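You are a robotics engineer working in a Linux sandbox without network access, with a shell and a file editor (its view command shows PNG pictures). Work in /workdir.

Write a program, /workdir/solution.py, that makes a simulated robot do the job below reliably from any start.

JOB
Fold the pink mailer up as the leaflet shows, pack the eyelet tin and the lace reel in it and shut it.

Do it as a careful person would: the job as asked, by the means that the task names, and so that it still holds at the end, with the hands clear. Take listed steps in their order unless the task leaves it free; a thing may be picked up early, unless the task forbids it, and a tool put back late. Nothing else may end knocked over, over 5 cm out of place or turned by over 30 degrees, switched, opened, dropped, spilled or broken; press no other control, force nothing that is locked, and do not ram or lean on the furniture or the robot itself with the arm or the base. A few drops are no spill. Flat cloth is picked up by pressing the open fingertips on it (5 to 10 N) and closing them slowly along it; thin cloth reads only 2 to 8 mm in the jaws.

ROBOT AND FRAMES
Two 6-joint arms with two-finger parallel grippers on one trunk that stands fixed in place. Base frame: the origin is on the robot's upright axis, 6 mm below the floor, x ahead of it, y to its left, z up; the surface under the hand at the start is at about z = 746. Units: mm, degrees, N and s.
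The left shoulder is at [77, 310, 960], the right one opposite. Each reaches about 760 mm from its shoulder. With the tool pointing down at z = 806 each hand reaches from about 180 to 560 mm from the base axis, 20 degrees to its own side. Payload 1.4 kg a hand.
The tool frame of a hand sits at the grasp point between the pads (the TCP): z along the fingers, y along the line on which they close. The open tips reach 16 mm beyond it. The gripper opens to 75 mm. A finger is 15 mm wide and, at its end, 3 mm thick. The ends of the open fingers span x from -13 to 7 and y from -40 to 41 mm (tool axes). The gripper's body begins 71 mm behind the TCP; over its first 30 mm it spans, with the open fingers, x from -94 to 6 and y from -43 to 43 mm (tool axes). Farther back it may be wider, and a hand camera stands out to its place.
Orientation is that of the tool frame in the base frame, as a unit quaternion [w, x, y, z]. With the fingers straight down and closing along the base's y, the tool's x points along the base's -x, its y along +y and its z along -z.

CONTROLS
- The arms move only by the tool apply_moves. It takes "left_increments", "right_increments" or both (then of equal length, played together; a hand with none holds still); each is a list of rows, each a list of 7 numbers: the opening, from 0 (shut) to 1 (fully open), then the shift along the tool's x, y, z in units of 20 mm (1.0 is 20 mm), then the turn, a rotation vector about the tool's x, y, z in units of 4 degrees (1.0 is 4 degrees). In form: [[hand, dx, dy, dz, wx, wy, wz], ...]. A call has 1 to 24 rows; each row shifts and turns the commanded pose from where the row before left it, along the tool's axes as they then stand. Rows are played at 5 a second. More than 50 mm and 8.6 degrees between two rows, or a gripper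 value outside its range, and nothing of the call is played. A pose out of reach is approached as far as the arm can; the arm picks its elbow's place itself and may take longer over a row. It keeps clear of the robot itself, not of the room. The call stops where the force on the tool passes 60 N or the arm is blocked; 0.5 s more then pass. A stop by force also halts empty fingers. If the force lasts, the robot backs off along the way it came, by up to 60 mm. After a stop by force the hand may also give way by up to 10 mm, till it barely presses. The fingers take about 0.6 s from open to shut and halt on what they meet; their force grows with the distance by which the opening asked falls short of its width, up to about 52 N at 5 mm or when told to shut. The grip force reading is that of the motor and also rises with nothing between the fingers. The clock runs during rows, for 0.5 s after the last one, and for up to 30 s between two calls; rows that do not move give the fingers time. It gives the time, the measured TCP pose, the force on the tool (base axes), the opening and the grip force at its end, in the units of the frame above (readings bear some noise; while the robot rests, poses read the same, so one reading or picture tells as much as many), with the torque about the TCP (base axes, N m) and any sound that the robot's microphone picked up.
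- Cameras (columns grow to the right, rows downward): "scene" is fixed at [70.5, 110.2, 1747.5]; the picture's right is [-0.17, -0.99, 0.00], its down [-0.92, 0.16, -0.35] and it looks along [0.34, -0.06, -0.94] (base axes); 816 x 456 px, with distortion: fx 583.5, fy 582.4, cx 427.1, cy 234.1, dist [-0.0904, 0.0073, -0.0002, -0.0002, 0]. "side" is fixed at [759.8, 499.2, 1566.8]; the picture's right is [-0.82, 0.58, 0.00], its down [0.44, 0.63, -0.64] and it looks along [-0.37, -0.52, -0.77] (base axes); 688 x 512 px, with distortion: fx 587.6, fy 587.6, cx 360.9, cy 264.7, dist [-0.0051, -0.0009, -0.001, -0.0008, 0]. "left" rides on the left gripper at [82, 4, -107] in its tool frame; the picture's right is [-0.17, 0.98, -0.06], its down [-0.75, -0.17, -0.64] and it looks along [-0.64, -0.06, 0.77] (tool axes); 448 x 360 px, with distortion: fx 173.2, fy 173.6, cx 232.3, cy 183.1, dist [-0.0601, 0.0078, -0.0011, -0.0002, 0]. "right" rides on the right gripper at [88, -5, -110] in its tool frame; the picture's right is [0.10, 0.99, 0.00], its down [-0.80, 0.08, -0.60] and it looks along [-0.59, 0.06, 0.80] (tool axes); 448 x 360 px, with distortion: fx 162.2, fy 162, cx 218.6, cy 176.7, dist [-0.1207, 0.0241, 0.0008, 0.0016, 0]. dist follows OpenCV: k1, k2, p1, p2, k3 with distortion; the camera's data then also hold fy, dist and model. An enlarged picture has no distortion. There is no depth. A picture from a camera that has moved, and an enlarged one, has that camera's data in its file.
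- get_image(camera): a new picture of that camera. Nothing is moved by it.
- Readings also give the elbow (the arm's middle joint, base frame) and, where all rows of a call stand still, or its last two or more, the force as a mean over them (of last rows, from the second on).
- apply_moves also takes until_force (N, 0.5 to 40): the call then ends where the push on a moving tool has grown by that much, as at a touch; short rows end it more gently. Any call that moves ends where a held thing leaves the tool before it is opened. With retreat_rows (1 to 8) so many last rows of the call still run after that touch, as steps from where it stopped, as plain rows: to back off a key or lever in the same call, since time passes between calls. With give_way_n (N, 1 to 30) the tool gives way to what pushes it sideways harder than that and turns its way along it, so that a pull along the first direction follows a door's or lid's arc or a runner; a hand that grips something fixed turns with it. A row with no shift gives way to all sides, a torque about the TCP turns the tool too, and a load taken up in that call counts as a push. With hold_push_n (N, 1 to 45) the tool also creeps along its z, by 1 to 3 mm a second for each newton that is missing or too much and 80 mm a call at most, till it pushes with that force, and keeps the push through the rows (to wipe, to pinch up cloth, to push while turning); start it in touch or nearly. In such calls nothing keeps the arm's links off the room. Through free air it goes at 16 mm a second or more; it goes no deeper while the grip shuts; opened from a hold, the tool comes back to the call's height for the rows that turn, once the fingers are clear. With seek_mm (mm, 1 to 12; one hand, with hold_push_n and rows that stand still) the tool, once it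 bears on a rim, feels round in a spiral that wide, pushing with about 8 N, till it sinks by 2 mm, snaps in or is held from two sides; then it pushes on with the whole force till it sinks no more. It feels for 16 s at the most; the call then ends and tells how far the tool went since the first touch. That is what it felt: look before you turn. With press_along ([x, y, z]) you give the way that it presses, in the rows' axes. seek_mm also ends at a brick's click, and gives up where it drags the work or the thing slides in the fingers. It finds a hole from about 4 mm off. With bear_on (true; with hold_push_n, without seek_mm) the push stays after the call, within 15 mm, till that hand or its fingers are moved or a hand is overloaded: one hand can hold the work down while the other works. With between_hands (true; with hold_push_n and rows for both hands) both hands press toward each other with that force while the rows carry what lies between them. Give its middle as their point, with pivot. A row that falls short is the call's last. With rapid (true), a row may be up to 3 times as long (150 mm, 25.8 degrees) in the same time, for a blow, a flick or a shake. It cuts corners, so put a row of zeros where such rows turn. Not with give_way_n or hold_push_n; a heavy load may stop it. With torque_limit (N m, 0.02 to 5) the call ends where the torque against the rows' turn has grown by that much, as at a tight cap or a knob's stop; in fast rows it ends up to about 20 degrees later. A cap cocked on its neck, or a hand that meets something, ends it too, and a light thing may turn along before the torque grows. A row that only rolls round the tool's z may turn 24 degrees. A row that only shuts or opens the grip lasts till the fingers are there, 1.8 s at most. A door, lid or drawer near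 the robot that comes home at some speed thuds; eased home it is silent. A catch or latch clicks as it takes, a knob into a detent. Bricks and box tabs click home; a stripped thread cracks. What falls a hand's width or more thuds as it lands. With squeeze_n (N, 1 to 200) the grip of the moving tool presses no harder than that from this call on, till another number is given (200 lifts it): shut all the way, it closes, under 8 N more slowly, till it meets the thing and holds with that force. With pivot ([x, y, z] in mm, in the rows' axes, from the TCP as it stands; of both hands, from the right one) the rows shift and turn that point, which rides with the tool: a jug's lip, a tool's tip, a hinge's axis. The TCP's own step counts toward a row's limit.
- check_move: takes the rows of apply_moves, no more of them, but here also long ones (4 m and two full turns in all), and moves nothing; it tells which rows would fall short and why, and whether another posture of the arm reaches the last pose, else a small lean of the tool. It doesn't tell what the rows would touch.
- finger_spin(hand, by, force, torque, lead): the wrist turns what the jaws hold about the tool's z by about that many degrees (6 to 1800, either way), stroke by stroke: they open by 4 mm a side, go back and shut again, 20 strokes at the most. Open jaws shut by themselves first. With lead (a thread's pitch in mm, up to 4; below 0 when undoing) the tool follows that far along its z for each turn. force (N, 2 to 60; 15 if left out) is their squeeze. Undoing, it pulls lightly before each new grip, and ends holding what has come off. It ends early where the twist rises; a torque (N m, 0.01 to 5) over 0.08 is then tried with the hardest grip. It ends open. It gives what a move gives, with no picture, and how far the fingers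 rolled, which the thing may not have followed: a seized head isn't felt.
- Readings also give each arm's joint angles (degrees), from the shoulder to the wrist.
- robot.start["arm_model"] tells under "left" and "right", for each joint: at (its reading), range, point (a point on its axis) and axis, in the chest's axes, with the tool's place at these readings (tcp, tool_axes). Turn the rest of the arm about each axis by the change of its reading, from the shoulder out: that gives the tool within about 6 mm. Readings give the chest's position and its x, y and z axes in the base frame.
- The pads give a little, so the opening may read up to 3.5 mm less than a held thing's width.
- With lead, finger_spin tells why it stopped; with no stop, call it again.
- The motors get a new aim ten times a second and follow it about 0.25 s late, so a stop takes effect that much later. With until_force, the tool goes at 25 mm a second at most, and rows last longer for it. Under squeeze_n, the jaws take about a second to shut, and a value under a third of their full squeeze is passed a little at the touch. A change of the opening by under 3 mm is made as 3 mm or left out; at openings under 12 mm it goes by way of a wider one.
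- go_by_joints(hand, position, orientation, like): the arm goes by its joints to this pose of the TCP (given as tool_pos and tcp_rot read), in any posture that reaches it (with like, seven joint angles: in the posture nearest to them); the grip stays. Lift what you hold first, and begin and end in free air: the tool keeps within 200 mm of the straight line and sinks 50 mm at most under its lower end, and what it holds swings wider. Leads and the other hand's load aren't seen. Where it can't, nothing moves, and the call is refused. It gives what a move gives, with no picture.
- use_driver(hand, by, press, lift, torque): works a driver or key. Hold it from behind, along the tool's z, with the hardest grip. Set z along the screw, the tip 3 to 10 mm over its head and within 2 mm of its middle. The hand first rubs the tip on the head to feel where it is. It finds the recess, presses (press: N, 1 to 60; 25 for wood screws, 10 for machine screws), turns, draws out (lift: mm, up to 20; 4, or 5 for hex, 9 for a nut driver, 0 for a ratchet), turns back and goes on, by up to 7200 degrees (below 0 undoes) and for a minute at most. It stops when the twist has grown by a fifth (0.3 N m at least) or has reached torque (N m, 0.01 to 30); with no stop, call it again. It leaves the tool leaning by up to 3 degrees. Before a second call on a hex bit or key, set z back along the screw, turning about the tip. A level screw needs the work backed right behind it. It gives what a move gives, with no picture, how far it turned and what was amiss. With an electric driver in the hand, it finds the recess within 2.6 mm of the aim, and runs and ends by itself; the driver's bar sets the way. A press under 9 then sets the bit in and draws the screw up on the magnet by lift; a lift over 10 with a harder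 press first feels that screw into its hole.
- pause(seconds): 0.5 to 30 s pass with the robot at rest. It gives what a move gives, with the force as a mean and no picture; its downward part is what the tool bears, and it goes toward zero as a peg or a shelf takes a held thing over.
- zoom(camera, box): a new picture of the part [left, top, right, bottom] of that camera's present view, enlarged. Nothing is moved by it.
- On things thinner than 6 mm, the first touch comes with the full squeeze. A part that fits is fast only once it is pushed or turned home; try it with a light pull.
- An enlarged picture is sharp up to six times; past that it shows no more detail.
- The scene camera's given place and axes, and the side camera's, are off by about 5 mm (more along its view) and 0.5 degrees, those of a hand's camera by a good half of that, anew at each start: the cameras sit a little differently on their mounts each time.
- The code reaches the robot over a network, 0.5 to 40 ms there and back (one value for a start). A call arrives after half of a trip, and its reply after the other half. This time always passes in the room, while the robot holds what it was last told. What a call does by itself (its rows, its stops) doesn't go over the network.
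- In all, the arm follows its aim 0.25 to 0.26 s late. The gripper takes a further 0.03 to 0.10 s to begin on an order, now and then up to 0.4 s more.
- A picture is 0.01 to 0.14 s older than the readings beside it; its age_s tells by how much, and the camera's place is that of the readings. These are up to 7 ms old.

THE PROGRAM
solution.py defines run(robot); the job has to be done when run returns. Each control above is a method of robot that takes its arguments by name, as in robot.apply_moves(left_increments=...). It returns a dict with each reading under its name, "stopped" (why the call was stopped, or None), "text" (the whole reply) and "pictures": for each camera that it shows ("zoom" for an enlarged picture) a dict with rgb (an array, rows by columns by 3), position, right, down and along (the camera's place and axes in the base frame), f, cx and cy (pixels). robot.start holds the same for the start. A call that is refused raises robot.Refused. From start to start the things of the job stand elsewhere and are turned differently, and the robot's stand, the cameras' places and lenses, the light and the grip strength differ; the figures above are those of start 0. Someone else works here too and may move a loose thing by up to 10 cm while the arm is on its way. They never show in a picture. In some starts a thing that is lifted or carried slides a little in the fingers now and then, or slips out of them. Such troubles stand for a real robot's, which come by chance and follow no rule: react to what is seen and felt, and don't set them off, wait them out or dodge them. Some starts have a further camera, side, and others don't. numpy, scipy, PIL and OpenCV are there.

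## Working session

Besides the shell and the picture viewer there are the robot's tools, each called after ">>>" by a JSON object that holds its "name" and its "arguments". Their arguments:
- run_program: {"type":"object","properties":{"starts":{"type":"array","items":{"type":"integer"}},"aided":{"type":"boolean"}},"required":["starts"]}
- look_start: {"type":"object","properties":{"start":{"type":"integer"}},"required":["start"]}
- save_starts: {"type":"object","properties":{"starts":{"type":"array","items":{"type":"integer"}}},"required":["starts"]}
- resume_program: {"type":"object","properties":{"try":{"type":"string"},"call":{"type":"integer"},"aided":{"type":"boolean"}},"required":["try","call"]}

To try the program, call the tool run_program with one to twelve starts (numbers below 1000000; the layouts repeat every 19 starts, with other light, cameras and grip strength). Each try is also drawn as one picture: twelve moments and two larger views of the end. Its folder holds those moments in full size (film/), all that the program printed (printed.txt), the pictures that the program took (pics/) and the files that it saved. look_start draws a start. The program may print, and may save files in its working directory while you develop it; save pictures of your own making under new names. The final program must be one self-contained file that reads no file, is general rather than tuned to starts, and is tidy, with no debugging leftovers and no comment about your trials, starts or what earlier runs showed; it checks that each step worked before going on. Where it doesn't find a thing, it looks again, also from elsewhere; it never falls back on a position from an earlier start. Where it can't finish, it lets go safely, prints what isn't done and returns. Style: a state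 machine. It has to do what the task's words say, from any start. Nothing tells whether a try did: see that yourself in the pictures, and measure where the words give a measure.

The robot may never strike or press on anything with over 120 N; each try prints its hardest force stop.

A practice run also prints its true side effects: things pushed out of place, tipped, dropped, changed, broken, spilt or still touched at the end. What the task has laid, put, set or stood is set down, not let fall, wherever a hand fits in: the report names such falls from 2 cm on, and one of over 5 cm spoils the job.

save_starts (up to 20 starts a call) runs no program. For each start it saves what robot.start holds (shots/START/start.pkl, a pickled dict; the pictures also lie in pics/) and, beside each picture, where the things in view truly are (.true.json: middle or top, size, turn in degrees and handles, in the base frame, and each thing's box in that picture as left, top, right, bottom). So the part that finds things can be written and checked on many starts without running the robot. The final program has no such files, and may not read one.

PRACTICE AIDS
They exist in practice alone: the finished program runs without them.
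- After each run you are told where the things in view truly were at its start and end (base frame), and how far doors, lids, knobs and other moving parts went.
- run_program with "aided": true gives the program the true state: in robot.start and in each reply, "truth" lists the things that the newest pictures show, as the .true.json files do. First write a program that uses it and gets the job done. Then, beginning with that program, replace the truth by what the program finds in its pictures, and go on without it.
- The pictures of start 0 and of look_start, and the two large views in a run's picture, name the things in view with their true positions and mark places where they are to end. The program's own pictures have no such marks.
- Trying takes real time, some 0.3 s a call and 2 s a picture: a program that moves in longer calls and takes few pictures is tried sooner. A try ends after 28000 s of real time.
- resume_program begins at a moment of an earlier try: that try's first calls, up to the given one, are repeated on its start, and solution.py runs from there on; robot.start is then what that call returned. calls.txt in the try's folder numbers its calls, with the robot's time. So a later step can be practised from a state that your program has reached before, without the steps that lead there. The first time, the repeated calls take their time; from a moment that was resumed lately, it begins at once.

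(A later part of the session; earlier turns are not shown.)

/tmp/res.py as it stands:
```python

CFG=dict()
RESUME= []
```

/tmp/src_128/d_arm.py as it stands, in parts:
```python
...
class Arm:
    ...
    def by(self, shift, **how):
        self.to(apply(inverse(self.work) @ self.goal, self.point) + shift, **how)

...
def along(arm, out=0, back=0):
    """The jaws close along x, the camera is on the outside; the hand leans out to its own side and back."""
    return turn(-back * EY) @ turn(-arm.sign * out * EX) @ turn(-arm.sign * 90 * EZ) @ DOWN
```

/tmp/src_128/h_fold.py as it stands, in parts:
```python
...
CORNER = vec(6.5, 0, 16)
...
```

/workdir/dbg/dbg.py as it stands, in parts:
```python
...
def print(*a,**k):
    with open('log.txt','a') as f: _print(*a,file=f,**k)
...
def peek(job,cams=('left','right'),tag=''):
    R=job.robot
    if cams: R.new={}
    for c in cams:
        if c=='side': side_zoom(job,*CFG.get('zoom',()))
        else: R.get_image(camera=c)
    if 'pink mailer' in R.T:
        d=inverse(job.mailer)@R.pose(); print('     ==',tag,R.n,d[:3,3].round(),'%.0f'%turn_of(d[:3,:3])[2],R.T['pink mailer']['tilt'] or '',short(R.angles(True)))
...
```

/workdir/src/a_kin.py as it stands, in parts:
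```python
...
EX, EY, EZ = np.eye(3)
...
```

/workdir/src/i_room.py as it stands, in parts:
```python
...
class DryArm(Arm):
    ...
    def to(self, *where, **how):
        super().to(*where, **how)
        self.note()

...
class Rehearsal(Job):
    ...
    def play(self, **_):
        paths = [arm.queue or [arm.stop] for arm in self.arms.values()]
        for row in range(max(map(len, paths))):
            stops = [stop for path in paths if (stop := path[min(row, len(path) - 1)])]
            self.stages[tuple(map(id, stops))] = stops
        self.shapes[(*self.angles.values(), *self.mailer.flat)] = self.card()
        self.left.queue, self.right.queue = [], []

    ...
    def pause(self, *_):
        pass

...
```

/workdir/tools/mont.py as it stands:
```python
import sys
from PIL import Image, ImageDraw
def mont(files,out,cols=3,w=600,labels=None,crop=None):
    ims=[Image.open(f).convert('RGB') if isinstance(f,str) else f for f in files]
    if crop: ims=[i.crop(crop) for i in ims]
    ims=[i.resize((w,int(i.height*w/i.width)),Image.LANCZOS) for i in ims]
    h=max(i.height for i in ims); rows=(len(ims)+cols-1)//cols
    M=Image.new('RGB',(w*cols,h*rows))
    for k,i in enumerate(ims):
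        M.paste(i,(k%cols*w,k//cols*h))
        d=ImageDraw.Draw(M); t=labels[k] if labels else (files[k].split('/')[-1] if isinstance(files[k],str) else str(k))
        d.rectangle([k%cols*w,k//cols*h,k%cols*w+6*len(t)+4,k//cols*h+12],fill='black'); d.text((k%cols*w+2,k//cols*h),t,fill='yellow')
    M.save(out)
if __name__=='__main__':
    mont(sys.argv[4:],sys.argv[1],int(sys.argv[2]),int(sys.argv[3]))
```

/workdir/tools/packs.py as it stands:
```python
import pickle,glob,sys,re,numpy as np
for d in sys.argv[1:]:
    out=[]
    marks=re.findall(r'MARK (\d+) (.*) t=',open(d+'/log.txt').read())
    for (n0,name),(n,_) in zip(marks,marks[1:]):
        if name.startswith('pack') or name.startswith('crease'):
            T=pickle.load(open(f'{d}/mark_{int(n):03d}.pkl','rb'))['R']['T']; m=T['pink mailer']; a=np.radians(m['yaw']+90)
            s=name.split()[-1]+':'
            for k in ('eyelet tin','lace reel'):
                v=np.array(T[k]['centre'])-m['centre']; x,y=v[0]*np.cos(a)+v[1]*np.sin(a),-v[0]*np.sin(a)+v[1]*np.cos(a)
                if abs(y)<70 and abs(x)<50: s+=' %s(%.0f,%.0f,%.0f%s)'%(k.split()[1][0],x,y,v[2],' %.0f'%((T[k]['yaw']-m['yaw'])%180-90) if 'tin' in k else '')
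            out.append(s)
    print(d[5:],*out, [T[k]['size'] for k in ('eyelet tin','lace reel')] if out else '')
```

View /workdir/v/m.png

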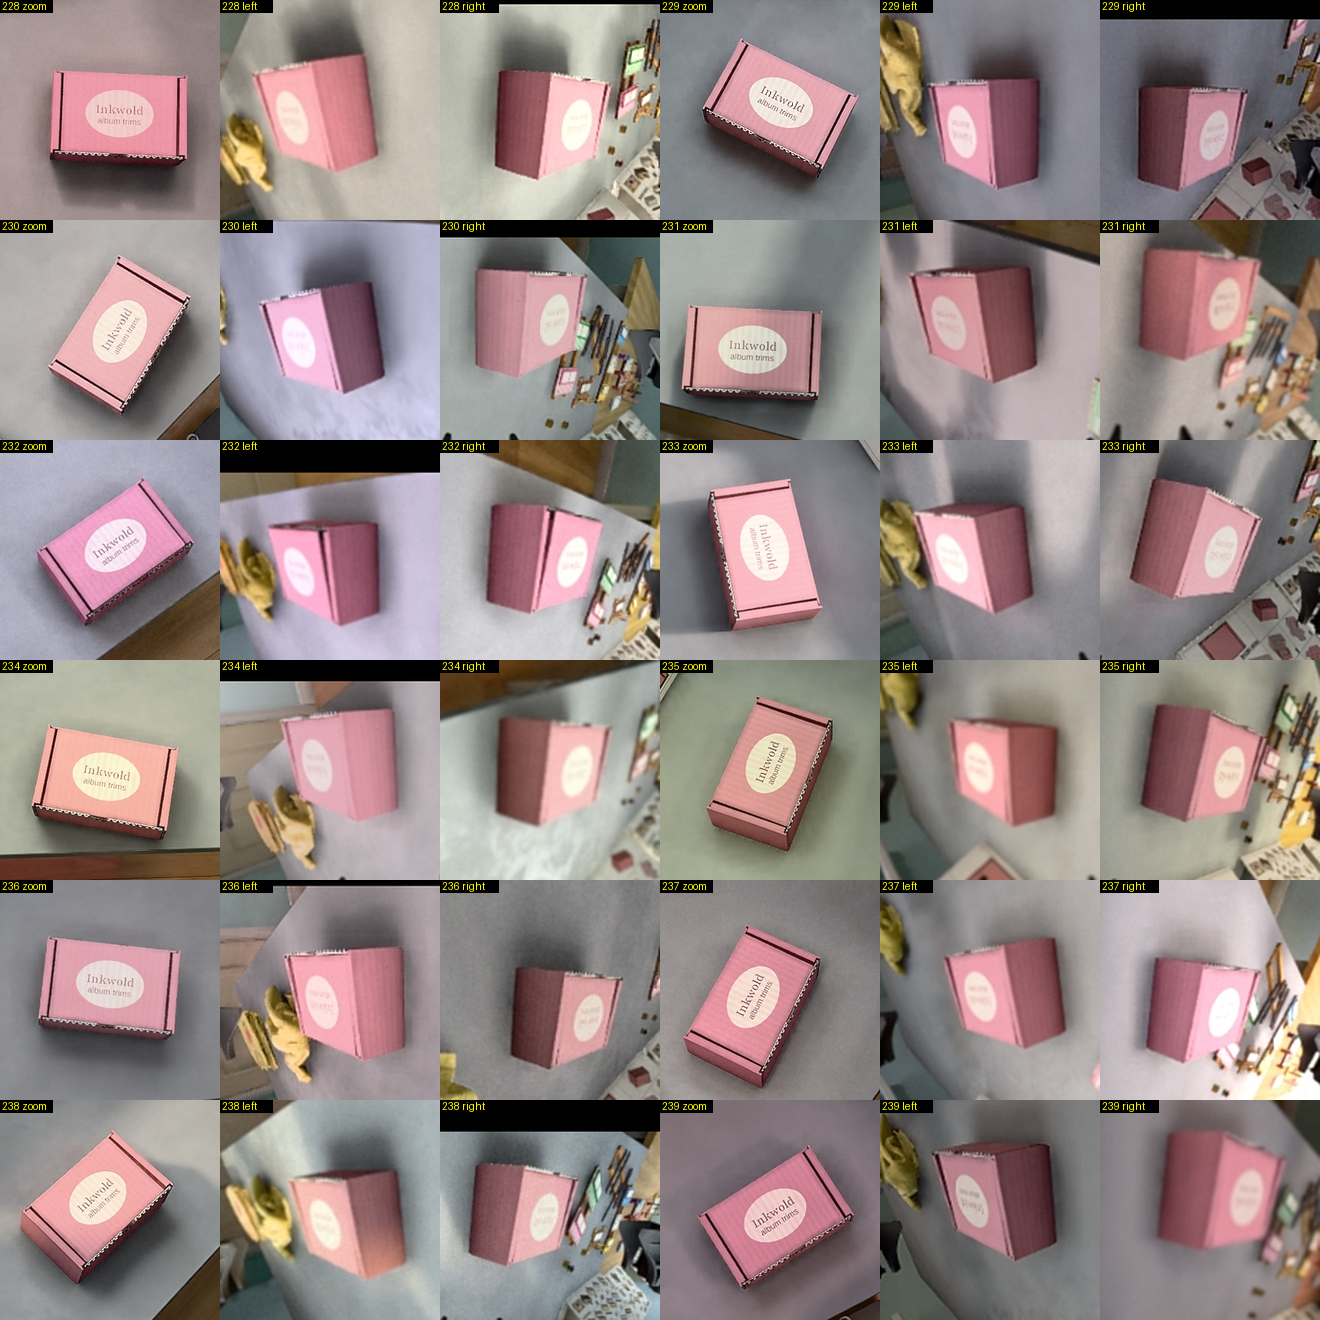

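```bash
cd /workdir && tail -32 runs/129_start232/calls.txt | tr '\n' ';'; ls runs/129_start232/pics | grep png | tail -12; python3 tools/mont.py v/m.png 3 440 $(ls runs/129_start232/pics/*.png | tail -9)
```

```text
470 1057.6 s get_image;471 1057.6 s get_image;472 1065.1 s apply_moves;473 1066.7 s apply_moves;474 1068.2 s apply_moves;475 1072.5 s apply_moves;476 1074.1 s apply_moves;477 1075.2 s apply_moves;478 1076.4 s apply_moves;479 1077.5 s apply_moves;480 1078.6 s apply_moves;481 1079.6 s apply_moves;482 1080.8 s apply_moves;483 1082.8 s apply_moves;484 1083.8 s apply_moves;485 1084.7 s apply_moves;486 1085.7 s apply_moves;487 1086.6 s apply_moves;488 1088.5 s apply_moves;489 1090.0 s apply_moves;490 1091.7 s apply_moves;491 1098.2 s pause;492 1103.6 s apply_moves;493 1103.7 s zoom;494 1103.7 s get_image;495 1103.7 s get_image;496 1112.0 s apply_moves;497 1113.5 s apply_moves;498 1118.5 s apply_moves;499 1118.5 s zoom;500 1118.5 s get_image;501 1118.5 s get_image;513_zoom.png
514_left.png
515_right.png
521_zoom.png
522_left.png
523_right.png
546_zoom.png
547_left.png
548_right.png
552_zoom.png
553_left.png
554_right.png
```

View /workdir/v/m.png

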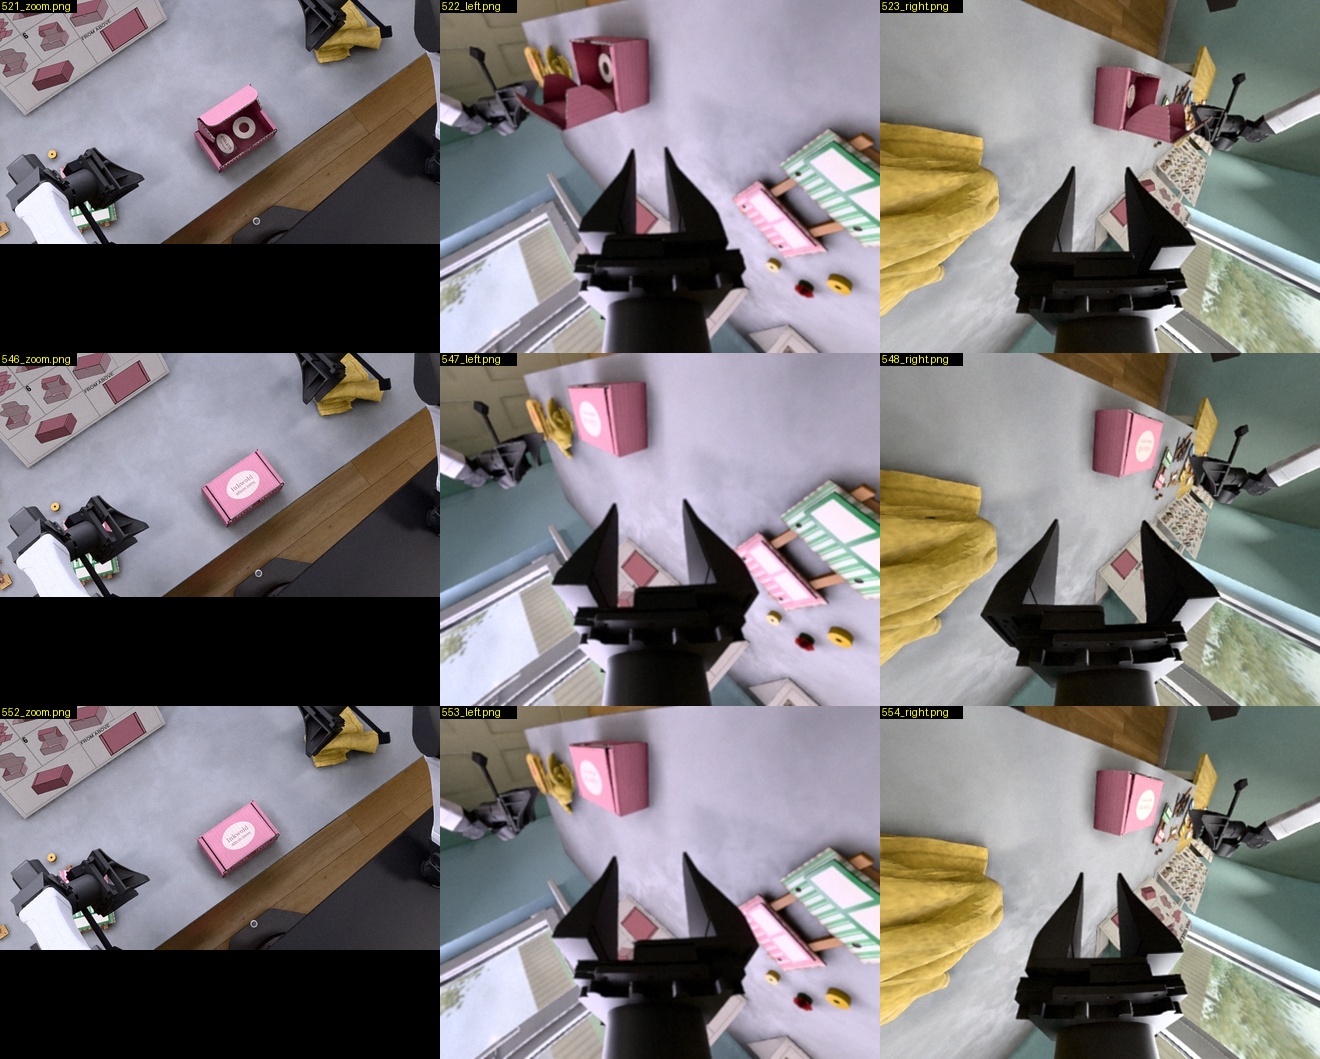

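```bash
cd /workdir && cat mk.sh; N=0 sh mk.sh "trace=('shut the lid','press the lid','stay down'),cams=('side','other'),exact=('lid','flap','front','back')" && grep -n "^CFG" solution.py
```

```text
# usage: mk.sh "<cfg dict>" [mark.pkl] [extra.py]
cd /workdir; python3 - "$1" "$2" > /tmp/res.py <<'PY'
import sys
print('\nCFG=dict(%s)'%sys.argv[1]); print('RESUME=',[open(f if 'pkl' in f else 'runs/%s_start%s/mark_%03d.pkl'%(*f.split(':')[:2],int(f.split(':')[2])),'rb').read() for f in sys.argv[2].split()])
PY
cat src/*.py /tmp/res.py dbg/dbg.py $3 > solution.py; [ "$N" = 0 ] || python3 tools/mock2.py 2>&1 | grep -v '\^\^' | tail -${N:-25}; date
2428:CFG=dict(trace=('shut the lid','press the lid','stay down'),cams=('side','other'),exact=('lid','flap','front','back'))
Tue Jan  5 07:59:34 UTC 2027
```

>>> {"name": "run_program", "arguments": {"starts": [232], "aided": true}}

```text
start 232: the program ran to its end; ended at 1107 s after 591 calls; force stops 0; side effects: none; picture: runs/130_start232/film.png
truly, at the start (base frame, mm): pink mailer middle [436.0, -11.0, 743.0], turned -81.0 degrees; eyelet tin middle [687.0, 296.0, 750.0], turned -120.0 degrees; pink mailer inside top [440.0, -11.0, 745.0], turned -81.0 degrees; lace reel middle [616.0, -177.0, 751.0], turned -180.0 degrees; yellow baby t-shirt middle [452.0, -408.0, 763.0], its own corners (two of the hem, then the upper outer ends) [[387.0, -483.0, 743.0], [438.0, -472.0, 763.0], [541.0, -493.0, 745.0], [421.0, -313.0, 743.0]], the middle of its top edge [537.0, -442.0, 750.0], 26% lying open; spacer strip middle [440.0, 521.0, 754.0], turned -3.0 degrees; spacer strip middle [437.0, 474.0, 744.0], turned -3.0 degrees; spacer strip middle [443.0, 569.0, 754.0], turned -3.0 degrees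; board rest middle [422.0, 603.0, 747.0], turned 20.0 degrees; book page middle [461.0, 335.0, 755.0], turned -114.0 degrees; spacer strip middle [446.0, 617.0, 753.0], turned -4.0 degrees; spacer strip middle [448.0, 665.0, 751.0], turned -4.0 degrees; board rest middle [502.0, 316.0, 746.0], turned -114.0 degrees; book page middle [543.0, 298.0, 755.0], turned -114.0 degrees; thumb nut middle [582.0, 389.0, 748.0], turned 45.0 degrees; pink mailer right inner wall middle [463.0, -185.0, 743.0], turned to -0.0 degrees (shut 90.0, open 0.0)
truly, at the end (base frame, mm): pink mailer middle [383.0, -35.0, 743.0], turned -89.0 degrees; eyelet tin middle [368.0, -8.0, 753.0], turned 180.0 degrees; pink mailer inside top [387.0, -34.0, 745.0], turned -89.0 degrees; lace reel middle [376.0, -64.0, 754.0], turned 169.0 degrees; yellow baby t-shirt middle [452.0, -408.0, 763.0], its own corners (two of the hem, then the upper outer ends) [[387.0, -483.0, 743.0], [438.0, -472.0, 763.0], [541.0, -493.0, 745.0], [421.0, -313.0, 743.0]], the middle of its top edge [537.0, -442.0, 750.0], 26% lying open; book page middle [461.0, 335.0, 755.0], turned -114.0 degrees; pink mailer left wall top middle [381.0, 41.0, 804.0], turned to 94.3 degrees (shut 90.0, open 0.0); pink mailer right wall top middle [385.0, -110.0, 804.0], turned to 87.3 degrees (shut 90.0, open 0.0); board rest middle [502.0, 316.0, 746.0], turned -114.0 degrees; book page middle [543.0, 298.0, 755.0], turned -114.0 degrees; pink mailer left outer wall middle [381.0, 44.0, 774.0], turned to 89.6 degrees (shut 90.0, open 0.0); pink mailer left back ear middle [408.0, 41.0, 772.0], turned to 89.7 degrees (shut 90.0, open 0.0); pink mailer right outer wall middle [385.0, -113.0, 774.0], turned to 89.6 degrees (shut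 90.0, open 0.0); pink mailer left lid wing middle [379.0, 30.0, 790.0], turned to 96.1 degrees (shut 90.0, open 0.0); pink mailer left inner wall middle [381.0, 37.0, 774.0], turned to 85.0 degrees (shut 90.0, open 0.0); pink mailer right lid wing middle [382.0, -99.0, 790.0], turned to 96.0 degrees (shut 90.0, open 0.0)
truly, parts that move: pink mailer right inner wall turns from 90 (shut) to 0 (open) degrees: -0 at the start, -0 to 107.2 on the way, 92 at the end; pink mailer left inner wall turns from 90 (shut) to 0 (open) degrees: -0 at the start, -0 to 108.6 on the way, 85 at the end; pink mailer left wall top turns from 90 (shut) to 0 (open) degrees: -0 at the start, -0.1 to 95.1 on the way, 94.3 at the end; pink mailer left outer wall turns from 90 (shut) to 0 (open) degrees: -0 at the start, -0 to 91 on the way, 89.6 at the end; pink mailer left back ear turns from 90 (shut) to 0 (open) degrees: 0 at the start, 0 to 172 on the way, 89.7 at the end; pink mailer left front ear turns from 90 (shut) to 0 (open) degrees: -0 at the start, -10.6 to 172 on the way, 89.7 at the end; pink mailer left lid wing turns from 90 (shut) to 0 (open) degrees: 0 at the start, -1 to 165 on the way, 96.1 at the end; pink mailer back wall turns from 90 (shut) to 0 (open) degrees: -0 at the start, -0.1 to 91.3 on the way, 91.3 at the end
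left: ['make the lid stay down'] front=89.1 back=91.3 lid=91.5 flap=88.1 lfe=90 lbe=90 lw=96 lo=90 lt=94 li=85 rfe=90 rbe=90 rw=96 ro=90 rt=87 ri=92
```

```bash
cd /workdir && cp v/solution_129.py solution.py; awk '/MARK .* crease the tuck/{p=1} p' runs/130_start232/log.txt | sed -E 's/ [lr][fb]e=[0-9]+//g; s/ [lr][oti]=[0-9]+//g' | cut -c1-250; python3 tools/packs.py runs/130_*
```

```text
MARK 471 crease the tuck flap t=957
  see 483 (422,-5,2) flap=52.5 TRUE rw=96
  choose best_spot (380,-30,0) m=10 0s
MARK 483 shift the mailer t=994
  choose shift_mailer ('left', None) m=10 0s
  see 492 (385,-27,1) rw=116 TRUE rw=96
MARK 492 shut the lid t=1015
press_on l -11,74,61 off 6,2,-0 F 0.0,0.0,-1.0 w54 |     ==  495 [ 0. -3.  0.] -0  front=89.5 back=89.6 flap=49.1 lw=96 rw=96
press_on l -11,74,61 off 4,4,-6 F 0.0,-1.0,-17.0 w54 |     ==  498 [ 0. -3.  0.] -0  front=89.5 back=89.6 flap=49.1 lw=96 rw=96
tuck_fla r 28,12,195 off -1,-2,0 F 0.0,0.0,0.0 w40 |     ==  501 [ 0. -3.  0.] -0  front=89.5 back=89.6 flap=49.1 lw=96 rw=96
lead l -11,74,61 off 4,4,-6 F -0.3,0.0,-17.0 w54 | r -7,12,164 off 6,-5,-5 F 0.5,-0.0,-3.3 w39 |     ==  504 [ 0. -3.  0.] -0  front=89.5 back=91.0 lid=8.4 flap=72.4 lw=96 rw=96
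lead l -11,74,61 off 4,4,-6 F -0.4,0.0,-17.0 w54 | r -28,12,143 off 8,-5,-1 F 0.7,-0.0,-2.9 w49 |     ==  507 [ 0. -3.  0.] -0  front=89.5 back=91.3 lid=19.5 flap=81.6 lw=96 rw=96
lead l -11,74,61 off 4,4,-6 F -0.3,0.0,-17.0 w54 | r -38,12,123 off 1,-7,-2 F 0.6,-0.0,-2.8 w57 |     ==  510 [ 0. -3.  0.] -0  front=89.5 back=91.3 lid=32.4 flap=86.2 lw=96 rw=96
lead l -11,74,61 off 4,4,-6 F -0.2,0.0,-17.0 w54 | r -32,12,115 off -6,-6,-3 F 0.4,-0.0,-2.7 w60 |     ==  513 [ 0. -3.  0.] -0  front=89.5 back=91.3 lid=35.9 flap=93.9 lw=96 rw=96
lead l -11,74,61 off 5,3,-6 F -0.4,0.0,-17.0 w54 | r -28,12,111 off -5,-5,-2 F 0.8,-0.0,-2.5 w58 |     ==  516 [ 0. -3.  0.] 1  front=89.5 back=91.1 lid=35.6 flap=101.9 lw=96 rw=96
lead l -11,74,61 off 5,4,-6 F -0.6,0.0,-17.0 w54 | r -23,12,108 off -2,-5,-1 F 1.3,-0.0,-2.3 w49 |     ==  519 [ 0. -3.  0.] 1  front=89.5 back=90.7 lid=33.0 flap=115.8 lw=96 rw=96
lead l -11,74,61 off 5,3,-6 F -0.7,0.0,-17.0 w54 | r -21,12,107 off -1,-5,-1 F 1.4,-0.0,-2.3 w49 |     ==  522 [ 0. -3.  0.] 1  front=89.5 back=90.7 lid=33.0 flap=118.8 lw=96 rw=96
lead l -11,74,61 off 5,3,-6 F -0.7,0.0,-17.0 w54 | r 18,12,95 off 4,-5,-0 F 1.4,-0.0,-3.0 w44 |     ==  525 [ 0. -3.  0.] 1  front=89.5 back=91.3 lid=36.4 flap=128.1 lw=96 rw=96
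lead l -11,74,61 off 5,3,-6 F -0.7,0.0,-17.0 w54 | r 15,12,91 off 5,-5,1 F 1.4,-0.0,-2.9 w44 |     ==  528 [ 0. -3.  0.] 1  front=89.5 back=91.3 lid=41.1 flap=128.5 lw=96 rw=96
lead l -11,74,61 off 5,3,-6 F -0.6,0.0,-17.0 w54 | r 14,12,90 off 5,-5,2 F 1.2,-0.0,-2.9 w44 |     ==  531 [ 0. -3.  0.] 1  front=89.5 back=91.3 lid=44.0 flap=128.4 lw=96 rw=96
lead l -11,74,61 off 5,3,-6 F -0.5,0.0,-17.0 w54 | r 12,12,88 off 4,-5,2 F 1.1,-0.0,-2.9 w44 |     ==  534 [ 0. -3.  0.] 1  front=89.5 back=91.3 lid=47.1 flap=128.7 lw=96 rw=96
lead l -11,74,61 off 5,3,-6 F -0.5,0.0,-17.0 w54 | r 11,12,86 off 4,-5,2 F 0.9,-0.0,-3.0 w44 |     ==  537 [ 0. -3.  0.] 1  front=89.5 back=91.3 lid=50.3 flap=128.5 lw=96 rw=96
lead l -11,74,61 off 5,3,-6 F -0.4,0.0,-17.0 w54 | r 9,12,84 off 4,-5,2 F 0.8,-0.0,-3.1 w44 |     ==  540 [ 0. -3.  0.] 1  front=89.5 back=91.3 lid=53.2 flap=128.5 lw=96 rw=96
lead l -11,74,61 off 5,3,-6 F -0.4,0.0,-17.0 w54 | r 8,12,82 off 4,-5,2 F 0.7,-0.0,-3.3 w44 |     ==  543 [ 0. -3.  0.] 1  front=89.5 back=91.1 lid=56.5 flap=128.6 lw=96 rw=96
lead l -11,74,61 off 5,3,-6 F -0.3,0.0,-17.0 w54 | r 7,12,79 off 4,-5,2 F 0.7,-0.0,-3.4 w44 |     ==  546 [ 0. -3.  0.] 1  front=89.5 back=90.9 lid=59.7 flap=128.5 lw=96 rw=96
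lead l -11,74,61 off 5,3,-6 F -0.2,0.0,-17.0 w54 | r 7,12,79 off 3,-5,2 F 0.4,-0.0,-3.5 w44 |     ==  549 [ 0. -3.  0.] 1  front=89.5 back=90.9 lid=60.3 flap=128.5 lw=96 rw=96
press l -11,74,61 off 6,2,-4 F 0.0,0.0,-12.0 w54 | r 6,12,77 off 5,-7,-4 F 0.0,0.0,-5.8 w66 |     ==  552 [ 0. -3.  0.] 1  front=89.4 back=91.3 lid=67.9 flap=104.9 lw=96 rw=96
shut_lid l -11,104,86 off 3,3,-5 F 0.0,0.0,0.0 w54 |     ==  555 [-2. -3.  0.] -0  front=89.4 back=91.3 lid=69.6 flap=104.2 lw=96 rw=96
press r 3,12,62 off -3,-12,-4 F 0.0,0.0,-10.5 w74 |     ==  558 [-9. -6.  0.] -0  front=89.2 back=91.3 lid=91.5 flap=88.1 lw=96 rw=96
  see 564 (379,-30,1) lid=80.1 flap=105.4 TRUE rw=96
MARK 564 press the lid home t=1062
press_li r -20,0,62 off -0,-4,-5 F 0.0,0.0,-12.0 w29 |     ==  568 [-1. -1.  0.] -1  front=89.1 back=91.3 lid=91.5 flap=88.1 lw=96 rw=96
  see 573 (378,-31,1) lid=79.1 TRUE rw=96
MARK 573 make the lid stay down t=1077
press_li r -20,0,62 off 0,-5,-5 F 0.0,0.0,-12.0 w29 |     ==  577 [-1. -1.  0.] -1  front=89.1 back=91.3 lid=91.5 flap=88.1 lw=96 rw=96
  see 582 (378,-32,1) lid=79.1 TRUE rw=96
MARK 582 make the lid stay down t=1092
press_li r -20,0,62 off 1,-6,-5 F 0.0,0.0,-12.0 w30 |     ==  586 [-0. -1.  0.] -1  front=89.1 back=91.3 lid=91.5 flap=88.1 lw=96 rw=96
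  see 591 (377,-34,1) lid=79.3 TRUE rw=96
Not done: make the lid stay down
MARK 591 end t=1107
130_start232 tin: tin: t(1,28,10 -2) reel: t(1,29,10 -2) r(3,-28,11) flap: t(-12,27,10 -1) r(-7,-29,11) [[58.0, 40.0, 16.0], [52.0, 50.0, 18.0]]
```

```bash
cd /workdir && python3 - <<'EOF'
import glob,re
for f in sorted(glob.glob('runs/*/log.txt')):
    t=open(f).read()
    for blk in t.split('MARK ')[1:]:
        if not re.match(r'\d+ (shut the lid|tuck)',blk): continue
        tr=[l for l in blk.split('\n') if '==' in l]
        fl=[float(x) for l in tr for x in re.findall(r'flap=([\d.]+)',l)]
        see=[l for l in blk.split('\n') if l.startswith('  see')]
        if fl and see:
            w=lambda l:','.join(re.findall(r'[lr]w=(\d+)',l))
            lids=[float(x) for l in tr for x in re.findall(r'lid=([\d.]+)',l)]
            print(f[5:-8].replace('start',''),'flap0 %.0f max %.0f'%(fl[0],max(fl)),'lidmax %.0f'%max(lids+[0]),'w',w(tr[0]),w(tr[-1]),'click'*('click' in blk),re.sub(r'.*\) ','',see[-1])[:50])
print(sum('click' in b for f in glob.glob('runs/1*/log.txt') for b in open(f).read().split('MARK ')[1:] if re.match(r'\d+ (shut the lid|press the lid)',b)))
EOF
```

```text
080_15 flap0 49 max 110 lidmax 86 w 98,99 98,98  lid=54 flap=55 TRUE rbe=90
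083_1 flap0 50 max 132 lidmax 55 w 97,95 94,95  lid=29 flap=68 TRUE lbe=90 rfe=89
083_1 flap0 69 max 116 lidmax 51 w 94,95 97,95  lid=28 flap=74 TRUE lfe=89 rfe=89
083_1 flap0 72 max 125 lidmax 92 w 97,95 96,95  lid=97 flap=87 TRUE lfe=90
084_1 flap0 49 max 98 lidmax 86 w 97,95 97,95  lid=54 flap=53
084_1 flap0 56 max 58 lidmax 87 w 97,95 97,95  lid=55 flap=56 TRUE rfe=89
084_1 flap0 55 max 58 lidmax 87 w 97,95 97,95  lid=58 flap=52 TRUE rfe=89 POSE [2. 3. 0.] 1 tilt 
084_1 flap0 54 max 57 lidmax 87 w 97,95 97,95  lid=57 flap=51 TRUE rfe=89 POSE [2. 2. 0.] 1 tilt 
085_15 flap0 49 max 116 lidmax 92 w 98,99 98,98  lid=86 flap=88
094_9 flap0 49 max 104 lidmax 4 w 98 98,98  lid=2 flap=59
095_3 flap0 50 max 116 lidmax 83 w 97,97 97,97  lid=86 flap=89 TRUE lbe=89 rbe=90
098_9 flap0 49 max 116 lidmax 92 w 98 98,98  lid=92 flap=88
099_3 flap0 50 max 134 lidmax 92 w 97,97 89,96  lid=92 flap=83 TRUE lfe=89 lw=89
100_114 flap0 49 max 116 lidmax 92 w 100,98 100,98  lid=94 flap=103 TRUE lfe=90 lbe=90 POSE [ 3. -1.  
100_20 flap0 48 max 116 lidmax 81 w 96,98 103,98  lid=81 flap=95
100_24 flap0 48 max 116 lidmax 92 w 98,99 98,99  lid=90 flap=101 TRUE lfe=89 lbe=89 rbe=90
100_25 flap0 48 max 116 lidmax 78 w 99,100 99,100  lid=77 flap=107 lbe=101 TRUE lfe=89 lbe=89 rbe=89
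100_32 flap0 48 max 116 lidmax 92 w 99,99 94,99  lid=89 flap=90 TRUE lfe=90 lbe=90 lw=94 rbe=90 rw=
100_33 flap0 49 max 116 lidmax 92 w 96,98 96,98  lid=93 flap=89 TRUE lfe=89 rw=98
100_35 flap0 48 max 116 lidmax 92 w 96,100 96,100  lid=94 flap=88 TRUE rfe=89
100_36 flap0 49 max 116 lidmax 92 w 98,97 98,97  lid=86 flap=97
100_47 flap0 48 max 125 lidmax 92 w 98 98,93  lid=89 flap=89 TRUE lbe=89 POSE [3. 0. 0.] -1 tilt
106_23 flap0 48 max 132 lidmax 50 w 88,91 89,91  lid=18 flap=75 TRUE lbe=90 rbe=89
107_27 flap0 48 max 97 lidmax 7 w 90,87 90,87  lid=3 flap=66 lw=90 rt=94 TRUE lfe=90 POSE [ 3. -2
109_23 flap0 48 max 118 lidmax 92 w 88,91 89,91  lid=87 flap=147
123_52 flap0 48 max 116 lidmax 61 w 97,96 97,96  lid=33 flap=67 TRUE lfe=90
124_52 flap0 48 max 124 lidmax 92 w 97,96 96,96  lid=87 flap=105 TRUE lfe=89 rfe=89
125_55 flap0 48 max 116 lidmax 92 w 100,98 99,98  lid=86 flap=102 TRUE rfe=89 rbe=89
126_51 flap0 49 max 116 lidmax 92 w 101,95 100,95  lid=94 flap=90 TRUE lfe=89 lw=100 rbe=90 rw=95
130_232 flap0 49 max 129 lidmax 92 w 96,96 96,96  lid=80.1 flap=105.4 TRUE rw=96
1
```

```bash
cd /workdir && cat > x/lidx.py <<'EOF'
def work(job):
    arm=job.right; body=job.body
    P=lambda t: peek(job,['side','left'],t)
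    P('start')
    for x,F,T in ((-20,12,30),(-38,25,3),(-20,12,90)):
        arm.to((x, 130 * arm.sign, 110), along(arm, 20), CORNER, 30, pace=40)
        arm.to((x, 0, 85)); arm.to((x, 0, 62), force=-2 * EZ, pace=5); arm.to(force=-F * EZ, rows=4); body.play(); P('pressed')
        for _ in range(max(T//30,1)): body.pause(min(T,30))
        arm.to(rows=3); body.play(); P('eased')
        for k in range(3):
            arm.by(7*EZ,pace=2); body.play(); P('up')
        arm.by(80*EZ); body.play(); P('free'); body.pause(20); P('20s')
EOF
N=0 sh mk.sh "exact=('lid','flap','front','back')" "130:232:564" x/lidx.py
```

```text
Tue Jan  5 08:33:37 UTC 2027
```

>>> {"name": "resume_program", "arguments": {"try": "130_start232", "call": 564, "aided": true}}

```text
start 232: the program ran to its end; ended at 1286 s after 71 calls; force stops 0; side effects: none; picture: runs/131_start232/film.png
truly, at the start (base frame, mm): pink mailer middle [436.0, -11.0, 743.0], turned -81.0 degrees; eyelet tin middle [687.0, 296.0, 750.0], turned -120.0 degrees; pink mailer inside top [440.0, -11.0, 745.0], turned -81.0 degrees; lace reel middle [616.0, -177.0, 751.0], turned -180.0 degrees; yellow baby t-shirt middle [452.0, -408.0, 763.0], its own corners (two of the hem, then the upper outer ends) [[387.0, -483.0, 743.0], [438.0, -472.0, 763.0], [541.0, -493.0, 745.0], [421.0, -313.0, 743.0]], the middle of its top edge [537.0, -442.0, 750.0], 26% lying open; spacer strip middle [440.0, 521.0, 754.0], turned -3.0 degrees; spacer strip middle [437.0, 474.0, 744.0], turned -3.0 degrees; spacer strip middle [443.0, 569.0, 754.0], turned -3.0 degrees; board rest middle [422.0, 603.0, 747.0], turned 20.0 degrees; book page middle [461.0, 335.0, 755.0], turned -114.0 degrees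; spacer strip middle [446.0, 617.0, 753.0], turned -4.0 degrees; spacer strip middle [448.0, 665.0, 751.0], turned -4.0 degrees; board rest middle [502.0, 316.0, 746.0], turned -114.0 degrees; book page middle [543.0, 298.0, 755.0], turned -114.0 degrees; thumb nut middle [582.0, 389.0, 748.0], turned 45.0 degrees; pink mailer right inner wall middle [463.0, -185.0, 743.0], turned to -0.0 degrees (shut 90.0, open 0.0)
truly, at the end (base frame, mm): pink mailer middle [384.0, -32.0, 743.0], turned -89.0 degrees; eyelet tin middle [369.0, -6.0, 753.0], turned 180.0 degrees; pink mailer inside top [388.0, -32.0, 745.0], turned -89.0 degrees; lace reel middle [377.0, -61.0, 754.0], turned 169.0 degrees; pink mailer lid middle [385.0, -32.0, 808.0], turned to 84.2 degrees (shut 90.0, open 0.0); pink mailer tuck flap middle [338.0, -33.0, 785.0], turned to 95.0 degrees (shut 90.0, open 0.0); pink mailer right wall top middle [386.0, -108.0, 804.0], turned to 87.3 degrees (shut 90.0, open 0.0); pink mailer left wall top middle [382.0, 43.0, 804.0], turned to 94.2 degrees (shut 90.0, open 0.0); pink mailer left lid wing middle [382.0, 32.0, 786.0], turned to 96.0 degrees (shut 90.0, open 0.0); pink mailer right lid wing middle [385.0, -97.0, 786.0], turned to 96.0 degrees (shut 90.0, open 0.0); pink mailer front wall middle [335.0, -34.0, 773.0], turned to 89.3 degrees (shut 90.0, open 0.0); pink mailer back wall middle [432.0, -31.0, 774.0], turned to 91.0 degrees (shut 90.0, open 0.0); pink mailer right inner wall middle [386.0, -104.0, 775.0], turned to 92.0 degrees (shut 90.0, open 0.0); pink mailer left inner wall middle [382.0, 39.0, 774.0], turned to 85.1 degrees (shut 90.0, open 0.0); pink mailer left front ear middle [354.0, 42.0, 772.0], turned to 89.7 degrees (shut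 90.0, open 0.0); pink mailer right front ear middle [358.0, -108.0, 772.0], turned to 90.0 degrees (shut 90.0, open 0.0)
truly, parts that move: pink mailer right inner wall turns from 90 (shut) to 0 (open) degrees: -0 at the start, -0 to 107.2 on the way, 92 at the end; pink mailer left inner wall turns from 90 (shut) to 0 (open) degrees: -0 at the start, -0 to 108.6 on the way, 85.1 at the end; pink mailer left wall top turns from 90 (shut) to 0 (open) degrees: -0 at the start, -0.1 to 95.1 on the way, 94.2 at the end; pink mailer left outer wall turns from 90 (shut) to 0 (open) degrees: -0 at the start, -0 to 91 on the way, 89.6 at the end; pink mailer left back ear turns from 90 (shut) to 0 (open) degrees: 0 at the start, 0 to 172 on the way, 89.7 at the end; pink mailer left front ear turns from 90 (shut) to 0 (open) degrees: -0 at the start, -10.6 to 172 on the way, 89.7 at the end; pink mailer left lid wing turns from 90 (shut) to 0 (open) degrees: 0 at the start, -1 to 165 on the way, 96 at the end; pink mailer back wall turns from 90 (shut) to 0 (open) degrees: -0 at the start, -0.1 to 91.3 on the way, 91 at the end
left: ['press the left tab home'] front=89.3 back=91.0 lid=84.2 flap=95.0 lfe=90 lbe=90 lw=96 lo=90 lt=94 li=85 rfe=90 rbe=90 rw=96 ro=90 rt=87 ri=92
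```

```bash
cd /workdir && cp v/solution_129.py solution.py; sed -E 's/ [lr][fb]e=[0-9]+//g; s/ [lr][oti]=[0-9]+//g' runs/131_*/log.txt | cut -c1-200
```

```text
     == start 566 [-0.  0.  0.] -1  rw=96
     == pressed 570 [-1. -0.  0.] -1  front=89.1 back=91.3 lid=91.5 flap=88.1 lw=96 rw=96
     == eased 574 [-1. -0.  0.] -1  front=89.1 back=91.3 lid=91.5 flap=88.1 lw=96 rw=96
     == up 577 [-1. -0.  0.] -1  front=89.2 back=91.1 lid=86.0 flap=93.4 lw=96 rw=96
     == up 580 [-1. -0.  0.] -1  front=89.2 back=91.1 lid=85.1 flap=94.2 lw=96 rw=96
     == up 583 [-1. -0.  0.] -1  front=89.2 back=91.1 lid=85.1 flap=94.2 lw=96 rw=96
     == free 586 [-1. -0.  0.] -1  front=89.2 back=91.1 lid=85.1 flap=94.2 lw=96 rw=96
     == 20s 589 [-1. -0.  0.] -1  front=89.2 back=91.1 lid=85.1 flap=94.2 lw=96 rw=96
     == pressed 592 [-2. -2.  0.] -1  front=89.1 lid=91.5 flap=88.1 lw=96 rw=96
     == eased 596 [-2. -2.  0.] -1  front=89.1 lid=91.5 flap=88.1 lw=96 rw=96
     == up 599 [-1. -1.  0.] -1  front=89.3 back=91.0 lid=84.8 flap=94.5 lw=96 rw=96
     == up 602 [-1. -1.  0.] -1  front=89.3 back=91.0 lid=84.8 flap=94.5 lw=96 rw=96
     == up 605 [-1. -1.  0.] -1  front=89.3 back=91.0 lid=84.8 flap=94.5 lw=96 rw=96
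     == free 608 [-1. -1.  0.] -1  front=89.3 back=91.0 lid=84.8 flap=94.5 lw=96 rw=96
     == 20s 611 [-1. -1.  0.] -1  front=89.3 back=91.0 lid=84.8 flap=94.5 lw=96 rw=96
     == pressed 614 [-1. -2.  0.] -1  front=89.1 back=91.3 lid=91.5 flap=88.1 lw=96 rw=96
     == eased 620 [-1. -1.  0.] -1  front=89.2 back=91.3 lid=91.5 flap=88.1 lw=96 rw=96
     == up 623 [-1. -1.  0.] -1  front=89.3 back=91.1 lid=85.4 flap=94.0 lw=96 rw=96
     == up 626 [-1. -1.  0.] -1  front=89.3 back=91.0 lid=84.2 flap=95.0 lw=96 rw=96
     == up 629 [-1. -1.  0.] -1  front=89.3 back=91.0 lid=84.2 flap=95.0 lw=96 rw=96
     == free 632 [-1. -1.  0.] -1  front=89.3 back=91.0 lid=84.2 flap=95.0 lw=96 rw=96
     == 20s 635 [-1. -1.  0.] -1  front=89.3 back=91.0 lid=84.2 flap=95.0 lw=96 rw=96
MARK 635 end t=1286
```

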